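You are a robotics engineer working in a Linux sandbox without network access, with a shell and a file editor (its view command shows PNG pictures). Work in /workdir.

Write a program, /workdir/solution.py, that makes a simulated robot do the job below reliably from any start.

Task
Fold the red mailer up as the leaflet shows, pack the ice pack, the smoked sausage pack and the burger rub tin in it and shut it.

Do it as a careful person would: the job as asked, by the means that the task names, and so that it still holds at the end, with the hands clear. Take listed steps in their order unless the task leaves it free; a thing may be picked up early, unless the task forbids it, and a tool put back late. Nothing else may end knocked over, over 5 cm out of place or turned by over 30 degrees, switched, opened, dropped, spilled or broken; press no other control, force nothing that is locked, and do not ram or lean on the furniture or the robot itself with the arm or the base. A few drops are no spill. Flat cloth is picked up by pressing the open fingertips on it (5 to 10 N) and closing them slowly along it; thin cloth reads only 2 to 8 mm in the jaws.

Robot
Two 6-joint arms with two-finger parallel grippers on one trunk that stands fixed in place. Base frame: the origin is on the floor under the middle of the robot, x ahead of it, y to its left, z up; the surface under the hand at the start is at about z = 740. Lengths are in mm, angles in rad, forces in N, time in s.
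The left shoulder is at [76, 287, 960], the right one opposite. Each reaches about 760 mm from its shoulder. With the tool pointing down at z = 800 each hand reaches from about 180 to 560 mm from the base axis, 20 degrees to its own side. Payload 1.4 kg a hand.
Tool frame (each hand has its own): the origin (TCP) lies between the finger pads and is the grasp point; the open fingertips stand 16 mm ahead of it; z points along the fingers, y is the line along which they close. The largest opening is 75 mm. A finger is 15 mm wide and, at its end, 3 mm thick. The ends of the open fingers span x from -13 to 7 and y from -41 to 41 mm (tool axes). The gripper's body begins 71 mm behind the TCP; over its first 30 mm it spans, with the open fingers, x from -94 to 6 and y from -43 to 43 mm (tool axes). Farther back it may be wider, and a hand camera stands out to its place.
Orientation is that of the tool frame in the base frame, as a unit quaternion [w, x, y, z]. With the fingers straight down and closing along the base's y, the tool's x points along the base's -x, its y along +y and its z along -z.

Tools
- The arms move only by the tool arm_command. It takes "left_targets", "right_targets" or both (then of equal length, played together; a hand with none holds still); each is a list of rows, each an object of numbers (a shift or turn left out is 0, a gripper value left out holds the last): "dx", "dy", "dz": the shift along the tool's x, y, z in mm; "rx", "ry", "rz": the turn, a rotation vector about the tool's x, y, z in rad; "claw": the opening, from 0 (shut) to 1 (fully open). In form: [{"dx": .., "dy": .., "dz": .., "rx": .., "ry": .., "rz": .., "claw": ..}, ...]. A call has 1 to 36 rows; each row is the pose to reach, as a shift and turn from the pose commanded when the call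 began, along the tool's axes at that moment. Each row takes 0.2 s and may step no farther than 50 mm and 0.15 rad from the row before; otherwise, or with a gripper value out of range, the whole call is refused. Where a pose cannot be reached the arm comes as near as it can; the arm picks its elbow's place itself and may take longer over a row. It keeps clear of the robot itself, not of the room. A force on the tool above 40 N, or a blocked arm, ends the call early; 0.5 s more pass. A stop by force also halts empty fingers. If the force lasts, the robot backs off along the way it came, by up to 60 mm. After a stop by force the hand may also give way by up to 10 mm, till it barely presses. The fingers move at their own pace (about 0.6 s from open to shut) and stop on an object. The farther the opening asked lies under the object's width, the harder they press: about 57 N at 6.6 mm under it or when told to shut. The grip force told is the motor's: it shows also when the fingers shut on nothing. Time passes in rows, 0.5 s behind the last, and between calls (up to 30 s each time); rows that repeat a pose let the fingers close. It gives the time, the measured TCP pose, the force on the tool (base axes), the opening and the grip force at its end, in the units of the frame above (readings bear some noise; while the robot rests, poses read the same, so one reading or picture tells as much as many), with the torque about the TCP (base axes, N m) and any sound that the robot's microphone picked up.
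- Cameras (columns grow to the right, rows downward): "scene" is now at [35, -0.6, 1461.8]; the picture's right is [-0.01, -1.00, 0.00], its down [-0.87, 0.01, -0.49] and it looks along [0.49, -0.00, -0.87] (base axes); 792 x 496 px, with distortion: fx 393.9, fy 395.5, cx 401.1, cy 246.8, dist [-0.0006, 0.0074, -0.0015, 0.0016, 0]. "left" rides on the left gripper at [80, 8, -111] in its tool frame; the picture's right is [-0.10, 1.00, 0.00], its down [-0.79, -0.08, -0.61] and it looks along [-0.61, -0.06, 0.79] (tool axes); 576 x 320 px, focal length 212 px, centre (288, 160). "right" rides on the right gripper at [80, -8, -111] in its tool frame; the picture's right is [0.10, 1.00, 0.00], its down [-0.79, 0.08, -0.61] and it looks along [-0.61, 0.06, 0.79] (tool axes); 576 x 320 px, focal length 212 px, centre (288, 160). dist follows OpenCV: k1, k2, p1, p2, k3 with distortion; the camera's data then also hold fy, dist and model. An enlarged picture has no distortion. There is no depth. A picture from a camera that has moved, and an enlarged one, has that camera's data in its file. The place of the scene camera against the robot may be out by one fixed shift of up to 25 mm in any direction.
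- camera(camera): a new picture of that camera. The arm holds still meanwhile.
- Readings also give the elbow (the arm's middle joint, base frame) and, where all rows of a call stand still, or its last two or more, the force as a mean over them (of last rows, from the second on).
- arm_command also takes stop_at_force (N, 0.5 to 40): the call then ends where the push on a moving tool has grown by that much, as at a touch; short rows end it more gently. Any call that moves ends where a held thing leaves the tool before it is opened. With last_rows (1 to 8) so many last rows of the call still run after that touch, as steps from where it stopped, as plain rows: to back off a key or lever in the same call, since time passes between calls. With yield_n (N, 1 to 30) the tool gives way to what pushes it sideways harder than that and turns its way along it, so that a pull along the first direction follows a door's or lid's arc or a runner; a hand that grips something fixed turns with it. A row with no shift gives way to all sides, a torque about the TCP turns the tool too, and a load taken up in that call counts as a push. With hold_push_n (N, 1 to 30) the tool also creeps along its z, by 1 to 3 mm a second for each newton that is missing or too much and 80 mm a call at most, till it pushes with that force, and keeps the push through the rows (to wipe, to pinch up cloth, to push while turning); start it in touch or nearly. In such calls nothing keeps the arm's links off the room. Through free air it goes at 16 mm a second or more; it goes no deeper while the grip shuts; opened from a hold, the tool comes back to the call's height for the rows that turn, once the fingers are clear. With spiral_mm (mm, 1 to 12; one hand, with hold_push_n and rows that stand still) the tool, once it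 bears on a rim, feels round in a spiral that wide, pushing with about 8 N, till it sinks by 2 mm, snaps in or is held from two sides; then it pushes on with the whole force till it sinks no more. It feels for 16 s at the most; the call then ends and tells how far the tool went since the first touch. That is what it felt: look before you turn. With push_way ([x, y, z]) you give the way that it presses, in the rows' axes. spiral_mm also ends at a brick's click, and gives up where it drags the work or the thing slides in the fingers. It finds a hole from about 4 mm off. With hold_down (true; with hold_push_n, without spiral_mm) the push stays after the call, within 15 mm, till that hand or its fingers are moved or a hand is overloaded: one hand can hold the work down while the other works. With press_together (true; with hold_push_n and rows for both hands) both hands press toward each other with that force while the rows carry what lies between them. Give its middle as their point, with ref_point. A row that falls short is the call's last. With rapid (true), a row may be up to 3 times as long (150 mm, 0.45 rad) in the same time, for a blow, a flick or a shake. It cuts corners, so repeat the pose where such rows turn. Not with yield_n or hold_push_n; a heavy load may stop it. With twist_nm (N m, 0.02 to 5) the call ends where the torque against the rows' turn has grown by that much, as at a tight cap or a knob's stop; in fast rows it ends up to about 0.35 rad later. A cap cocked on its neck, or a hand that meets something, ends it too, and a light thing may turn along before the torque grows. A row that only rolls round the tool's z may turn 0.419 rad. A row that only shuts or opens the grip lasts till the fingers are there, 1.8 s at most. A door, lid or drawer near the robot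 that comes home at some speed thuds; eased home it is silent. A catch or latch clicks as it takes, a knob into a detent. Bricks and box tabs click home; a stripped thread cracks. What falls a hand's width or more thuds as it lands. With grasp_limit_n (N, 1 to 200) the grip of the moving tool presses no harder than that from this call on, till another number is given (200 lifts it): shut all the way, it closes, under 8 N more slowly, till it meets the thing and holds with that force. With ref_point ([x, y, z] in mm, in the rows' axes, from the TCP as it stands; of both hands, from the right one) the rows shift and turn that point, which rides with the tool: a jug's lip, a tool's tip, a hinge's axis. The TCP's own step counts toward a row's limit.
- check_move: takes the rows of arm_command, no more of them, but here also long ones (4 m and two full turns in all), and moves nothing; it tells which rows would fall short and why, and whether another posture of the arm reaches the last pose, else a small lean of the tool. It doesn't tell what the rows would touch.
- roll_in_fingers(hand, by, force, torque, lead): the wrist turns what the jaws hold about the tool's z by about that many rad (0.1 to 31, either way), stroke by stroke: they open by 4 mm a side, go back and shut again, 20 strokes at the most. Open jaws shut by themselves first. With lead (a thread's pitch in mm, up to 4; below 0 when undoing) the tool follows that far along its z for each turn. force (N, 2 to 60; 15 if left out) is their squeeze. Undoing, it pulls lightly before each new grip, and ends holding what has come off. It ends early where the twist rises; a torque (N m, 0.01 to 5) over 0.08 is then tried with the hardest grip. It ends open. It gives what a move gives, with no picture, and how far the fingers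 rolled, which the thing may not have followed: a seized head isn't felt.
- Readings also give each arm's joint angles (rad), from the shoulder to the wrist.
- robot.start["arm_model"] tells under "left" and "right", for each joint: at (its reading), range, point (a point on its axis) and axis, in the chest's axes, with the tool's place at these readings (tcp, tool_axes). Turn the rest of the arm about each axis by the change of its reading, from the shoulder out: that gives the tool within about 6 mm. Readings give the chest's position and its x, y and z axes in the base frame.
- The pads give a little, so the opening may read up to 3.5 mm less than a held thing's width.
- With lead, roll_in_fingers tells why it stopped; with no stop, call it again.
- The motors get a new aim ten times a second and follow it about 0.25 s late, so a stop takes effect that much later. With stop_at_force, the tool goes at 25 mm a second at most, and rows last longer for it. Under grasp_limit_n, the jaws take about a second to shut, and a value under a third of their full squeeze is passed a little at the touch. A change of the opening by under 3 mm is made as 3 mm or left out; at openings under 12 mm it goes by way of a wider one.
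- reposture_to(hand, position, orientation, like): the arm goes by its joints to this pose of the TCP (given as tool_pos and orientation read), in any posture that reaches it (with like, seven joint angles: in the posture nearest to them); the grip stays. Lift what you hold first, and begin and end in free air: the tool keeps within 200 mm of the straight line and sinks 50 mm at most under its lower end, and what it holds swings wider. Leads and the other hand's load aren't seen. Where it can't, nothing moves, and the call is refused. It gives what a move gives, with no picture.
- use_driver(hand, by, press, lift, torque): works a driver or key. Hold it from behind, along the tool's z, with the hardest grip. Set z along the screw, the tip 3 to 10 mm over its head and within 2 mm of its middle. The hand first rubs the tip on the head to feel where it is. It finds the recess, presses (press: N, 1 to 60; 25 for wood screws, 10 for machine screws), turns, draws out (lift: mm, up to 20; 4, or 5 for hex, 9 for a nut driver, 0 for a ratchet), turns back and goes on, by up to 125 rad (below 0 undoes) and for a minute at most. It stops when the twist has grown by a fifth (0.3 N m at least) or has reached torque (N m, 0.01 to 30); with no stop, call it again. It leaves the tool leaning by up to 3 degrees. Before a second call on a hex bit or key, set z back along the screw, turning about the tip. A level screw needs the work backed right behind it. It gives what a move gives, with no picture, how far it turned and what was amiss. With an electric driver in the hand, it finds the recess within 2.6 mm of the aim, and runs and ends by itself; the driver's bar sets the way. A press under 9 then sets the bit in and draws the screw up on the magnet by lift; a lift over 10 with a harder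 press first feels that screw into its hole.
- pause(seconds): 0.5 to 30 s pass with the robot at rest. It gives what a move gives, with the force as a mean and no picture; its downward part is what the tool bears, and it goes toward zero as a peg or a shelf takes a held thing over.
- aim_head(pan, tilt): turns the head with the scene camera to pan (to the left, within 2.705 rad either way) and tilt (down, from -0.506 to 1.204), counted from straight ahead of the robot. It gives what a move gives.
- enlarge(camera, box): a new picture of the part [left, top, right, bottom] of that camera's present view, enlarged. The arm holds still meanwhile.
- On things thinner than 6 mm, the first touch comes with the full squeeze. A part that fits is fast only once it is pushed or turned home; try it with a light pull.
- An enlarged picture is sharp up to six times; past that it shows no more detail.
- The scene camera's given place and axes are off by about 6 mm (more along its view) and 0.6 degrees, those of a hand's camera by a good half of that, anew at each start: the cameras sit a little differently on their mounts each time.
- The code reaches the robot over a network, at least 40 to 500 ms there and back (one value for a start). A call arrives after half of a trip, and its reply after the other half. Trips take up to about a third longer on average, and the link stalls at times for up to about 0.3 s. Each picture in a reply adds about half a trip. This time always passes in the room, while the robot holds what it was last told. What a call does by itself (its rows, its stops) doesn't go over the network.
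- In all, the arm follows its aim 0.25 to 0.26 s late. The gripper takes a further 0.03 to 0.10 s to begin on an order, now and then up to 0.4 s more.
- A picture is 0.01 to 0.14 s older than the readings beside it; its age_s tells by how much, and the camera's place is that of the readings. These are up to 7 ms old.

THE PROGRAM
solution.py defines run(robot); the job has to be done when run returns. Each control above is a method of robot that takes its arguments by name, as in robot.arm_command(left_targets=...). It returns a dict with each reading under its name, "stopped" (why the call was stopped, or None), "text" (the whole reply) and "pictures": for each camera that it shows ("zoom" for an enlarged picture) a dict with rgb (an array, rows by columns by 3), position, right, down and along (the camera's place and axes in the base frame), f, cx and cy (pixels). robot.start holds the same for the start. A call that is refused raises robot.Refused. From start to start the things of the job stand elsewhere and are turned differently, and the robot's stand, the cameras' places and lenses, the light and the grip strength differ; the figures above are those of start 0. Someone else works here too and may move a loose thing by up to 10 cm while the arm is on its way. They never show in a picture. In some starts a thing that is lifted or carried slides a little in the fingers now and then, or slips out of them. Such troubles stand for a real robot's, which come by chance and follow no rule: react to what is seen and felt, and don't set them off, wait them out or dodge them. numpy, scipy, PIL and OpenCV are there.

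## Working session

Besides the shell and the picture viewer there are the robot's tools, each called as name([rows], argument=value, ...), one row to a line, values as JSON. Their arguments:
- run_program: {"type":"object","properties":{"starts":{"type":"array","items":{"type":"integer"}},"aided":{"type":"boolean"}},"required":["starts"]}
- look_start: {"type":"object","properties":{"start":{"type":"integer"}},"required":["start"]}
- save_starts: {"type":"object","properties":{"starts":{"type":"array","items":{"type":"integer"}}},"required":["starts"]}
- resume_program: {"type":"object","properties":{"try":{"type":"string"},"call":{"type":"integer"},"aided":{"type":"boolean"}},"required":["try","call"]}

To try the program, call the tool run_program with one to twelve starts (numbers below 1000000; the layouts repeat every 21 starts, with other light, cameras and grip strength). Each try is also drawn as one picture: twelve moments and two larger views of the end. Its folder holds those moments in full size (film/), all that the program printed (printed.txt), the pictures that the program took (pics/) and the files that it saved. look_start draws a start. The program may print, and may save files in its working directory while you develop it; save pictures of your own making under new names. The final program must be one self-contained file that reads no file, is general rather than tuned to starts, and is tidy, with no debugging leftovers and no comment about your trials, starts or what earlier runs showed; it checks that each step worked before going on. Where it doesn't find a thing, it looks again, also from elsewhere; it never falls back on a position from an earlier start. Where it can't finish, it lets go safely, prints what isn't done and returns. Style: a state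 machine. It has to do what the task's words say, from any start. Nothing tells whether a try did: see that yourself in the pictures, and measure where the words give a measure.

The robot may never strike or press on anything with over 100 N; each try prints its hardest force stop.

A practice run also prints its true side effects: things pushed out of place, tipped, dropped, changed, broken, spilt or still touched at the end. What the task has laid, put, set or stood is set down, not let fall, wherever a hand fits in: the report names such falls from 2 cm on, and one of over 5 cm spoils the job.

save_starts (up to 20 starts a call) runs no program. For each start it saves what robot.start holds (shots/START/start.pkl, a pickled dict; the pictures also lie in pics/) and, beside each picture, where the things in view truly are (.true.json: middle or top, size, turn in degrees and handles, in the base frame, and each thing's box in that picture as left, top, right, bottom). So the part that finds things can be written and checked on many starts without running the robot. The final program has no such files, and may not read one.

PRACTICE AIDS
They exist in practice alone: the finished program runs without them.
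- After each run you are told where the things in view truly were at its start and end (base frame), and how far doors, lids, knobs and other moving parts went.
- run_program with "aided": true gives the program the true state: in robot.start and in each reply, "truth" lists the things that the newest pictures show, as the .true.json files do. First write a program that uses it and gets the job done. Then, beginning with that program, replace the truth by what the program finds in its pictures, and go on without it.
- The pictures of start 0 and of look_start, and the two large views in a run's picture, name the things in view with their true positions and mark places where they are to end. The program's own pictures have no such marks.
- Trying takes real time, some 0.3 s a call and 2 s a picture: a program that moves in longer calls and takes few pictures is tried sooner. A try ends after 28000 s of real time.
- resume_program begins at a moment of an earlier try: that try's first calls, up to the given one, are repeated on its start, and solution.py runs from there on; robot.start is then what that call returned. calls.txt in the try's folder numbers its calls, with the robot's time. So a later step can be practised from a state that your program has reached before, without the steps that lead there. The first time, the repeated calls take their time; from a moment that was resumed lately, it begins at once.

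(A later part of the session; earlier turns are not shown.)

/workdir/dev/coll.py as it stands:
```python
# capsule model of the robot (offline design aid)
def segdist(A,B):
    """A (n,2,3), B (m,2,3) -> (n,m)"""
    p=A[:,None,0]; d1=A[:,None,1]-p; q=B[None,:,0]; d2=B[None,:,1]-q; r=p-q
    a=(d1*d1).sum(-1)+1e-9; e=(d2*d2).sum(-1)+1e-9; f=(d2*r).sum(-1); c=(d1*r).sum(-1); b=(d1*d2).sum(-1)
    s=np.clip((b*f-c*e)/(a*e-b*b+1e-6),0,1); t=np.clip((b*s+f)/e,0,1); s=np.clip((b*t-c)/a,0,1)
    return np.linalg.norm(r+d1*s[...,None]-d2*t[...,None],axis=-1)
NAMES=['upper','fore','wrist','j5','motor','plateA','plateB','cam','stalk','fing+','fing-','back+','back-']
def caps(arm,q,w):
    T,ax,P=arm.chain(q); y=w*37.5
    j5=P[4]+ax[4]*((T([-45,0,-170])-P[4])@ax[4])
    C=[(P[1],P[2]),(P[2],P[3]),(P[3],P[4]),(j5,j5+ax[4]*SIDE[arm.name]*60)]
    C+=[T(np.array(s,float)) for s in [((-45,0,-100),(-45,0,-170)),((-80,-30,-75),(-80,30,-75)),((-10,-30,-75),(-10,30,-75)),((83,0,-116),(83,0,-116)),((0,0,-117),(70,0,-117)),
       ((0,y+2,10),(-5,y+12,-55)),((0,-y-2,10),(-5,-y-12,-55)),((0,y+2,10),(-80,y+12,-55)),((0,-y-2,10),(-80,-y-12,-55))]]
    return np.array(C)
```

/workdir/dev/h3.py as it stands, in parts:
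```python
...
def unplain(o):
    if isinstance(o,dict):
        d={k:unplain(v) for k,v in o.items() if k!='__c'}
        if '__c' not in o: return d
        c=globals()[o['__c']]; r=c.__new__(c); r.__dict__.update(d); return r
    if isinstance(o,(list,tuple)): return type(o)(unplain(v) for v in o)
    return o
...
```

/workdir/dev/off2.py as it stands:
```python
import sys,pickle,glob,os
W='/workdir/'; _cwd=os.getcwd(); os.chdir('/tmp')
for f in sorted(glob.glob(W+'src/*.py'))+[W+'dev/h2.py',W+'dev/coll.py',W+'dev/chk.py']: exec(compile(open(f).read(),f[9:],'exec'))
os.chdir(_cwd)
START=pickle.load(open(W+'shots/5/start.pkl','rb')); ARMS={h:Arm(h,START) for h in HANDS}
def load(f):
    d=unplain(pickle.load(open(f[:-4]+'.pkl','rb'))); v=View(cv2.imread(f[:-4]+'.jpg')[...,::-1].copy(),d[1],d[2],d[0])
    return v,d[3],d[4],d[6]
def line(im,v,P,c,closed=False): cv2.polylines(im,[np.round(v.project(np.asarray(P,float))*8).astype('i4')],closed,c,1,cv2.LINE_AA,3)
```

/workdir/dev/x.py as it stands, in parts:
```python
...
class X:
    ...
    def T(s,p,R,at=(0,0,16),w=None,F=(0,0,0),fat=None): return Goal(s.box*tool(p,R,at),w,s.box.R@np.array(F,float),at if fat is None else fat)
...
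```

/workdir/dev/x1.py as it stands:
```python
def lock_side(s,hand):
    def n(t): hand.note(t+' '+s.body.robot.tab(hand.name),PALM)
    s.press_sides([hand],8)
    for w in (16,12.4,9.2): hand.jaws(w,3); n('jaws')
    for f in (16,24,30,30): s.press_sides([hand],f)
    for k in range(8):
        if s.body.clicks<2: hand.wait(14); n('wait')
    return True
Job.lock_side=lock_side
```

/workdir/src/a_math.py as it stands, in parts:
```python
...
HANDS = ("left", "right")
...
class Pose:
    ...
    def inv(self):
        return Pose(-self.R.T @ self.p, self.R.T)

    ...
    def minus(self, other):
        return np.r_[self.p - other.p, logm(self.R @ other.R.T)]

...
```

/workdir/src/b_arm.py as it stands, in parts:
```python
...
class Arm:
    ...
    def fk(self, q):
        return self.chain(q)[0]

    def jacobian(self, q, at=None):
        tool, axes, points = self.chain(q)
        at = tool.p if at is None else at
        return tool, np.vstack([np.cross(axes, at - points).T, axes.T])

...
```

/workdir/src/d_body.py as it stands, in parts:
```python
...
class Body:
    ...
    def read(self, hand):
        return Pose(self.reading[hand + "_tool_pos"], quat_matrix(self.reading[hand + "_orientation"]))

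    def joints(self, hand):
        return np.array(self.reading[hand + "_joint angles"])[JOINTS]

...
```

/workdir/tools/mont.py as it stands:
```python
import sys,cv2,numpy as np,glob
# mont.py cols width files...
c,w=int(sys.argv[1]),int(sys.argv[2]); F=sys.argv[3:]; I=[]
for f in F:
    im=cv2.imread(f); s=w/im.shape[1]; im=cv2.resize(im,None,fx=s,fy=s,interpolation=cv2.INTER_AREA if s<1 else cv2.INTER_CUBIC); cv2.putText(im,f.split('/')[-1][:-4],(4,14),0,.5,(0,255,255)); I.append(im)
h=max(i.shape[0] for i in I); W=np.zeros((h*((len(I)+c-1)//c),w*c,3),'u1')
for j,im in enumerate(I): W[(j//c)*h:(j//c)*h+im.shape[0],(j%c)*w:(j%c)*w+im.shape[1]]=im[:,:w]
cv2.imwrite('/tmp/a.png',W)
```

```bash
cd /workdir; cut -c1-140 $(ls -d runs/* | tail -1)/log.txt | sed 's/|.*//' | tail -n +7
```

```text
417 r squeeze at 36,87,53 err 16,-16,21 F 0,-2,6 w52/0 
419 r squeeze at 37,91,40 err 17,-13,18 F 1,-2,4 w40/1 
421 r squeeze at 35,95,34 err 15,-10,16 F -0,0,4 w28/0 
423 r squeeze at 35,98,33 err 15,-7,15 F 1,0,5 w21/8 
== roll_side right ok call 423 t458 cpu0
  STOP 425  6 (right hand): the force on the tool passed its limit at 40 N (the readings are from after the stop); the commanded pose is now
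427 r press 8 0 o90.4 t32.3 i130.8 tab 84.3,8.7 at -28,101,82 err -1,0,-1 F -0,-1,-1 w21/2 
  STOP 429  3 (right hand): LEFT
431 r jaws o90.4 t44.1 i125.7 tab 91.1,5.9 at -26,102,83 err -0,-0,-0 F 0,0,-1 w16/2 
  STOP 433  3 (right hand): LEFT
  STOP 435  4 (right hand): LEFT
435 r jaws o90.4 t51.6 i122.8 tab 96.0,4.5 at -25,104,84 err 0,0,0 F 0,0,-1 w12/3 
437 r jaws o90.4 t54.7 i122.6 tab 99.3,4.0 at -25,104,84 err -0,0,-0 F -0,1,-0 w10/6 
439 r press 16 0 o90.4 t59.3 i119.7 tab 101.0,3.5 at -29,104,76 err 3,-1,3 F -1,0,16 w9/2 
  STOP 441  3 (right hand): LEFT
443 r press 24 0 o90.3 t60.7 i118.7 tab 101.4,3.3 at -25,102,80 err -1,-1,-1 F -1,1,3 w10/2 
445 r press 30 0 o90.0 t70.7 i109.3 tab 101.7,2.3 at -33,103,68 err -1,-2,-5 F 4,-2,22 w9/2 
447 r press 30 0 o89.9 t74.1 i106.0 tab 101.7,1.9 at -33,103,68 err -1,-2,-5 F 4,-2,23 w9/2 
449 r wait o89.7 t79.3 i101.0 tab 101.8,1.3 at -33,103,68 err -1,-2,-5 F 4,-2,23 w10/2 
  TEXT 451 heard: click, click
451 r wait o89.7 t80.2 i100.1 tab 101.8,1.2 at -33,103,68 err -1,-2,-5 F 4,-1,23 w10/2 
== lock_side right ok call 451 t488 cpu0
```

```bash
cd /workdir
echo "### 3"; awk '/== square/{p=1} /== crease_back/{p=0} p' runs/058_start3/log.txt | cut -c1-330 | grep -v " shut \| top "; awk '/== front_ear left/{p=1} /== centre/{p=0} p' runs/058_start3/log.txt | cut -c1-150; echo "### 18"; awk '/== clear/{p=1} /== lift_front/{p=0} p' runs/058_start18/log.txt | cut -c1-130 | head -14; echo "### 14";  awk '/== leave_sides/{p=1} /== pack sausage/{p=0} p' runs/058_start14/log.txt | cut -c1-170; grep -h TEXT runs/058_start13/log.txt | tail -1 | cut -c1-400
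```

```text
### 3
== square ok call 173 t158 cpu1
192 look d1.0,-0.6,-0.2  ag1.00 | front=16
211 look d0.1,-0.5,-0.5  ag1.00 | front=28 @354,-77,2,0 t0
== lift_front ok call 211 t195 cpu1
PRINT grip_front: left hand would fall short: row 4 (row 4: the arm would meet the robot's body; short by 7.0 mm and 0.157 rad; no clear posture reaches the last pose from here; it does with the tool turned by [0.0, 0.244, -0.087] rad about the base axes)
== grip_front FAILED call 212 t195 cpu0
  STOP 226 stopped in row 8 (left hand): the held thing left the tool; the commanded pose is now the measured one
233 look d0.5,-1.1,-0.5  ag1.00 | front=51 back=0 @371,-82,2,1 t0
== lift_front ok call 233 t212 cpu0
245 l jam at -87,41,24 err 9,-3,-11 F 1,-3,-0 w18/1 | @373,-82,2,1 t0
247 l grab at -72,42,31 err 4,-3,-14 F -2,1,0 w2/30 | front=72 @371,-84,3,0 t1
249 l turned at -38,39,27 err 9,-6,-15 F -3,2,3 w2/30 | front=112 @387,-88,1,0 t0
252 look d1.8,-1.7,-0.2  ag1.00 | front=70 @372,-83,2,0 t0
255 look d0.0,-0.7,-0.2  ag1.00 | front=64
258 look d-0.2,-0.7,-0.7  ag1.00 | @363,-82,2,1 t0
== grip_front ok call 258 t235 cpu1
266 l regrip at -73,46,30 err 8,-3,-13 F -0,-1,-1 w2/59 | front=67 @365,-83,2,0 t0
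272 l swung at 49,48,156 err 10,-2,-14 F -5,1,0 w2/58 | front=29 back=76 @415,-82,66,0 t76
281 look d1.6,-1.7,-0.5 front+5 ag1.00 | front=67 back=32 @366,-85,4,0 t2
== front_ear left ok call 410 t392 cpu0
422 l shut at -14,181,2 err -2,3,-1 F -2,3,21 w69/7 | 
428 l top at -12,162,-11 err 2,-19,-13 F -0,1,16 w26/0 | LBear=104
435 look d0.5,-1.0,-0.2 Rinner-6 ag1.00 | LBear=97
== lift_side left FAILED call 435 t414 cpu0
447 l shut at -14,181,1 err -2,3,-1 F -3,3,21 w69/7 | 
453 l top at -13,176,-1 err 0,-5,-2 F -2,4,21 w63/8 | Linner=46
460 look d0.5,-1.1,-0.2 Ltop+4 Linner-4 Rinner-6 Rwing-4 ag1.00 | Linner=21
== lift_side left ok call 460 t435 cpu0
461 look d0.5,-1.0,-0.2 Ltop+4 Linner-4 Rinner-6 Rwing-4 ag1.00 | 
464 look d1.3,-1.1,0.1 Ltop+4 Linner-4 Rinner-5 Rwing-4 ag1.00 | @383,-1,2,0 t0
### 18
== clear ok call 124 t124 cpu2
125 look d0.3,-0.0,-0.0  ag1.00 | 
138 look d-12.6,2.3,5.4  ag0.94 | @409,14,2,-65 t0
153 look d0.0,0.1,0.0  ag1.00 | @417,35,2,-47 t0
168 look d-0.2,-0.3,-0.0  ag1.00 | @419,38,2,-33 t0
181 look d-0.1,-0.9,-0.5  ag1.00 | @398,32,2,-17 t0
194 look d-0.3,0.2,-0.1  ag1.00 | @386,23,1,-9 t0
== square FAILED call 206 t237 cpu5
207 look d0.6,0.2,0.0  ag1.00 | @381,19,2,-6 t0
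220 look d-0.0,0.5,-0.5  ag1.00 | @380,17,2,-4 t0
233 look d0.6,-0.3,-0.0  ag1.00 | 
246 look d0.5,0.5,-0.6  ag1.00 | 
== square ok call 246 t288 cpu1
256 l shut at -65,49,4 err -2,-1,2 F -2,1,10 w70/5 | @378,16,2,-3 t0
### 14
== leave_sides ok call 632 t614 cpu0
633 look d1.0,-0.5,-0.1 LFear-6 LBear-7 RFear-6 RBear-8 ag1.00 | 
634 search ice 1.28 d3,-0,-1 @474,-397,164
640 search ice 1.05 d4,-2,0 @475,-399,165
640 r over 1.05 [ 2. -2.] at 41,381,66 err 4,1,4 F -0,1,1 w75/0 | 
648 r picked at 65,393,9 err 2,0,2 F -1,0,1 w55/15 | 
660 r placed at -1,1,17 err -2,1,4 F 2,-3,3 w55/15 | ice@385,-20,16,-86 t10
669 look d0.8,0.5,-0.2 LFear-7 LBear-7 RFear-6 RBear-8 ag1.00 | ice@385,-21,12,-86 t0
670 search ice 1.20 d2,3,1 @387,-19,95
670 r inbox ice 1.20 [ 2. -7.  3.] at -149,485,244 err 0,-2,-0 F -2,-2,-2 w75/0 | 
== pack ice ok call 670 t649 cpu1
671 look d0.7,0.5,-0.2 LFear-7 LBear-7 RFear-6 RBear-8 ag1.00 | 
672 search smo 1.27 d2,-0,2 @397,379,15
678 search smo 1.09 d7,2,2 @402,381,15
678 l over 1.09 [5. 1.] at 11,385,63 err 1,0,1 F 0,-1,1 w75/0 | 
690 l picked at 42,392,7 err 1,-1,0 F -0,-0,1 w42/10 | 
702 l placed at -1,2,31 err -3,2,-0 F -1,-1,2 w42/9 | smo@383,0,33,-87 t9
711 look d0.7,0.5,-0.2 LFear-7 LBear-7 RFear-6 RBear-8 ag1.00 | smo@383,0,30,-86 t0
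712 search smo 0.36  
712 r inbox smo 0.36 None at -149,486,245 err 0,-1,0 F 0,-1,-0 w75/0 | 
  TEXT 591 ["right hand out of reach, approached as far as the arm can: row 1 (row 1: the arm can't take that pose from this posture; short by 0.0 mm and 0.07 rad)"]
```

```bash
cd /workdir; sed -i "s#dev/h2.py#dev/h3.py#" dev/off2.py; cat > /tmp/t3.py <<'E'
exec(open('/workdir/dev/off2.py').read())
print=_print
rows=[]
for s in (3,5,13,14,18):
    for f in sorted(glob.glob(W+'runs/058_start%d/ck*.pk'%s),key=lambda f:int(f.split('ck')[-1][:-3])):
        d=pickle.load(open(f,'rb')); j=unplain(d['x']); b=j.body
        for h in HANDS:
            a=b.arm[h]; q=b.joints(h); rd=b.read(h); w=np.r_[b.reading[h+'_wrist_force'],np.array(b.reading[h+'_torque'])*1000]
            J=a.jacobian(q)[1]; dq=-J.T@w/a.STIFFNESS
            est=a.fk(q+dq)*a.fk(q).inv()*rd
            e0=b.command[h].minus(rd); e1=b.command[h].minus(est)
            rows.append((h in b.adrift,np.linalg.norm(w[:3]),np.linalg.norm(e0[:3]),np.linalg.norm(e1[:3]),np.degrees(np.linalg.norm(e0[3:])),np.degrees(np.linalg.norm(e1[3:])),s,d['n'],h=='left',*e1[:3]))
R=np.array(rows)
for ad in (0,1):
    for lo,hi in((0,8),(8,50)):
        m=(R[:,0]==ad)&(R[:,1]>=lo)&(R[:,1]<hi); print(ad,lo,m.sum(),'median',np.median(R[m,2:6],0),'max',R[m,2:6].max(0))
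print(R[(R[:,0]==1)&(R[:,6]==3)&(R[:,8]==1)][::3,[7,1,9,10,11,5]])
E
python3 /tmp/t3.py
```

```text
0 0 142 median [ 2.3 10.   0.4  2.5] max [36.3 43.   6.6 10.1]
0 8 60 median [67.3  8.7 13.7  2. ] max [86.4 52.1 15.9 15.5]
1 0 28 median [4.5 9.  1.  1.8] max [22.6 42.6  6.2  9.7]
1 8 58 median [91.6 12.  16.   2.5] max [123.3  35.   22.8  10.6]
[[233.    3.6   5.9 -21.7  15.7   4. ]
 [299.   12.9 -14.    3.8  15.9   3.9]
 [338.   14.7 -20.5   8.7  12.9   5.1]
 [395.    4.   -4.7   8.    5.8   5.1]
 [460.    3.7  19.7  -3.7  26.5   4.4]
 [509.   18.  -15.3   6.8  13.6   3.3]
 [584.   11.   18.4  -5.    6.9   4.1]]
```

```bash
cd /workdir; for s in 3 5 13 14; do echo "### $s"; grep -m1 -o "@[-0-9,]* t0" <(awk '/== survey/{p=1} p' runs/058_start$s/log.txt); awk '/== clear/{p=1} /== square/{p=0} p' runs/058_start$s/log.txt | cut -c1-130 | tail -n +2; done; grep -n -i "drag" dev/s*.py dev/e*.py | head -5; python3 tools/mont.py 3 500 runs/058_start18/0{125,138,153,168,181,194}_scene.jpg
```

```text
### 3
@281,-119,1,16 t0
@456,-545,9,49 t0
@369,247,9,141 t0
@571,-334,9,137 t0
160 look d0.1,-0.2,0.0  ag1.00 | 
173 look d0.3,-0.6,-0.1  ag1.00 | @350,-76,2,0 t0
### 5
@391,25,1,10 t0
@527,-236,9,85 t0
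@301,392,9,1 t0
@400,-349,9,-56 t0
158 look d-0.2,-0.8,-0.2  ag1.00 | 
171 look d-0.6,-0.5,-0.8  ag1.00 | @381,9,2,5 t0
### 13
@405,-76,1,8 t0
@633,-327,9,-67 t0
@445,383,9,-34 t0
@340,-409,9,-49 t0
86 look d0.3,-0.0,-0.0  ag1.00 | 
99 look d1.0,-0.4,-0.4  ag1.00 | @382,-6,2,7 t0
### 14
@313,-99,1,-5 t0
@455,-373,9,84 t0
@297,345,9,30 t0
@330,-417,9,141 t0
163 look d0.5,-0.1,0.0  ag1.00 | 
176 look d0.4,-0.3,0.2  ag1.00 | @370,1,2,1 t0
dev/s2.py:23:def drag(x,goal,F=5):
dev/s2.py:37:def s_drag(x): drag(x,Pose([365,0,740],rz(0)))
dev/s2.py:68:STAGES=[s_drag,s_sides,s_ear,s_back,s_back2]
dev/s3.py:28:def drag(x,goal,F=5):
dev/s3.py:87:def s_drag(x): drag(x,Pose([372,10,740],rz(0)))
```

View /tmp/a.png

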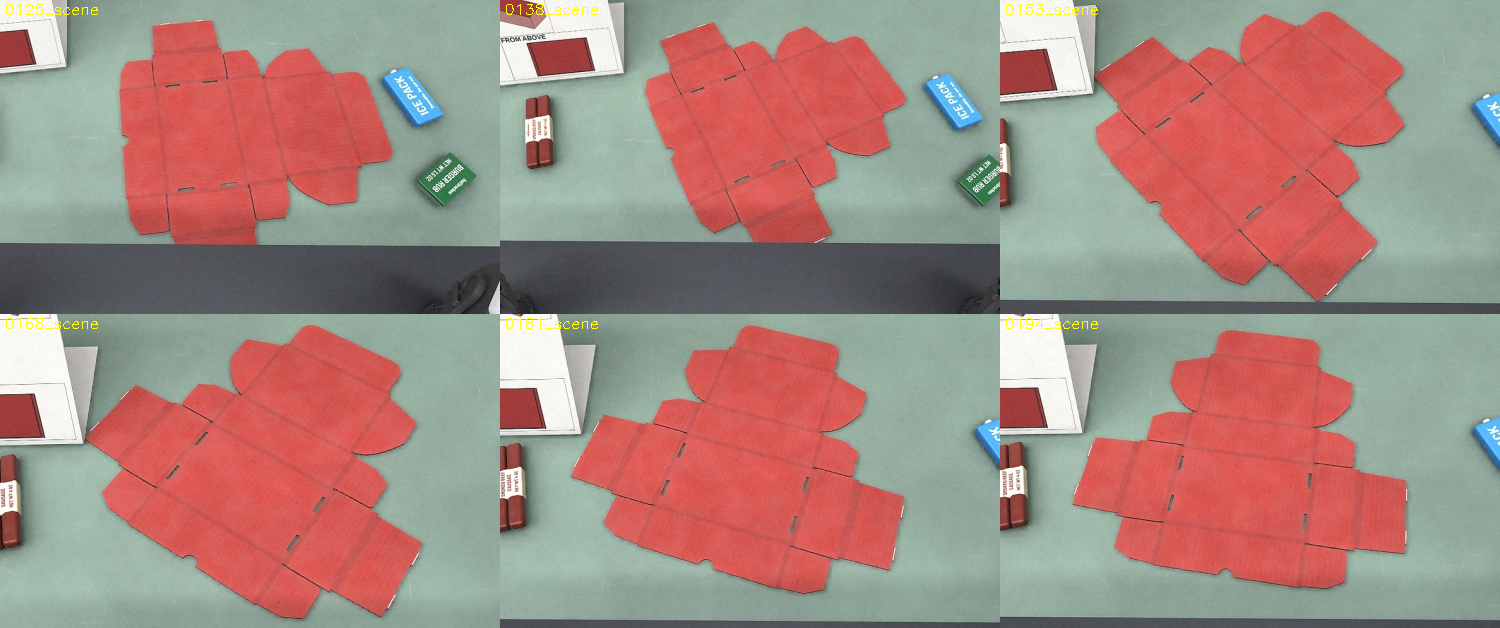

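```bash
cd /workdir; python3 tools/mont.py 3 500 runs/058_start14/0670_ice.jpg runs/058_start14/0712_smo.jpg runs/058_start14/0711_scene.jpg runs/058_start14/0094_ice.jpg runs/058_start14/0678_smo.jpg runs/058_start14/0640_ice.jpg; grep -h "search" runs/058_*/log.txt | awk '{print $3,$4,$5}' | sort | uniq | tr '\n' ';'; grep -h " over " runs/058_*/log.txt | cut -d' ' -f2-6 | tr '\n' ';'
```

```text
bur 0.88 d-4,2,-2;bur 0.90 d-4,1,-2;bur 0.91 d-5,0,-1;bur 0.92 d-1,1,0;bur 1.00 d-3,2,1;bur 1.00 d-4,1,-1;bur 1.01 d-1,2,-1;bur 1.01 d-2,-0,-2;bur 1.02 d-3,1,-2;ice 0.99 d-1,-11,2;ice 1.02 d-5,-2,1;ice 1.04 d-6,-1,-1;ice 1.04 d-6,-1,1;ice 1.05 d4,-2,0;ice 1.07 d-6,-2,-3;ice 1.20 d-3,-4,-2;ice 1.20 d2,3,1;ice 1.24 d-2,2,-0;ice 1.24 d-7,2,0;ice 1.25 d-1,-3,2;ice 1.28 d3,-0,-1;smo 0.36 ;smo 0.67 ;smo 0.68 ;smo 0.69 ;smo 0.70 ;smo 1.09 d3,-4,-2;smo 1.09 d7,2,2;smo 1.13 d5,-5,-1;smo 1.14 d5,3,1;smo 1.17 d4,0,1;smo 1.22 d2,-2,0;smo 1.22 d5,0,0;smo 1.25 d1,-1,0;smo 1.25 d2,0,1;smo 1.26 d2,-2,-1;smo 1.27 d2,-0,2;smo 1.28 d2,-0,0;smo 1.30 d4,-1,-1;smo 1.30 d5,-1,-1;r over 0.99 [8. 0.];l over 1.14 [4. 1.];r over 1.05 [ 2.;l over 1.09 [5. 1.];l over 1.09 [ 4.;l over 1.13 [ 4.;r over 0.88 [-3. ;r over 1.02 [2. 2.];r over 1.00 [0. 0.];
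```

View /tmp/a.png

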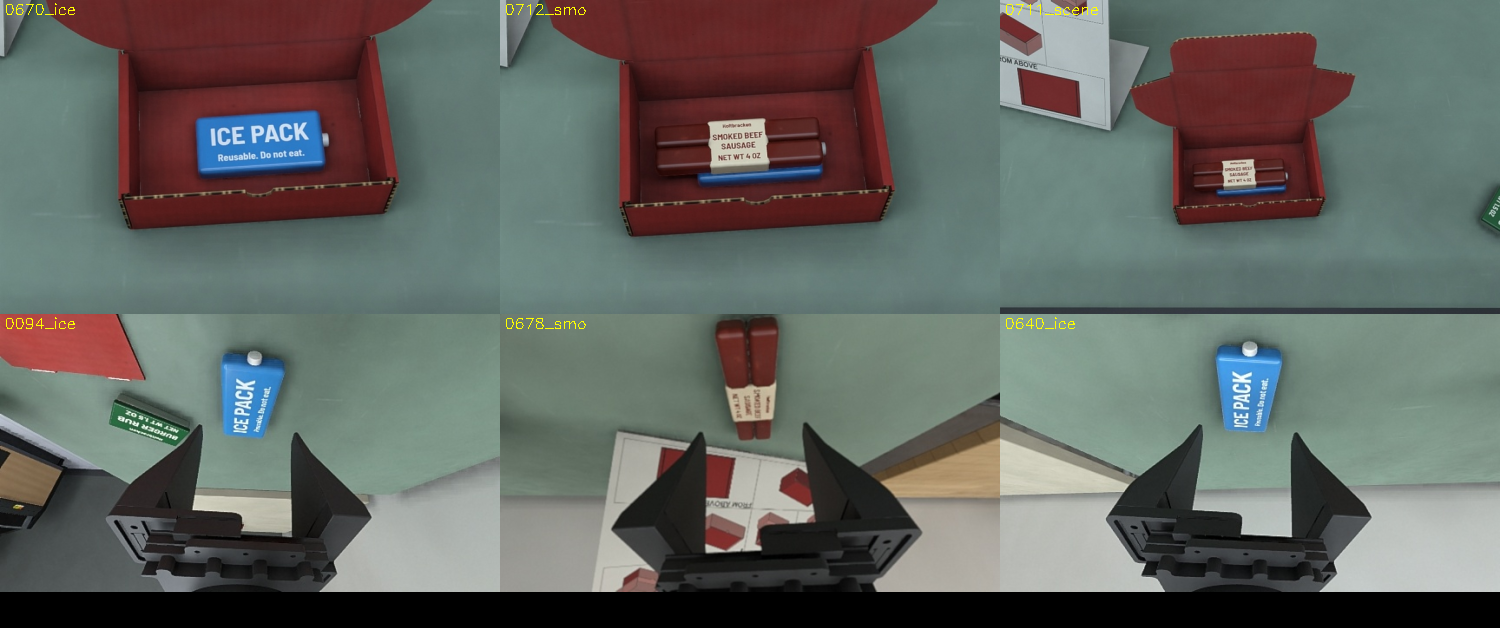

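```bash
cd /workdir; wc -l src/*.py dev/h3.py dev/x1.py
```

```text
   93 src/a_math.py
  128 src/b_arm.py
   56 src/c0_mailer.py
  165 src/c_view.py
  157 src/c_wfit.py
   64 src/c_xitems.py
  163 src/d_body.py
  176 src/e_hand.py
  150 src/f_sight.py
  674 src/g_job.py
   85 src/h_run.py
  119 dev/h3.py
    9 dev/x1.py
 2039 total
```

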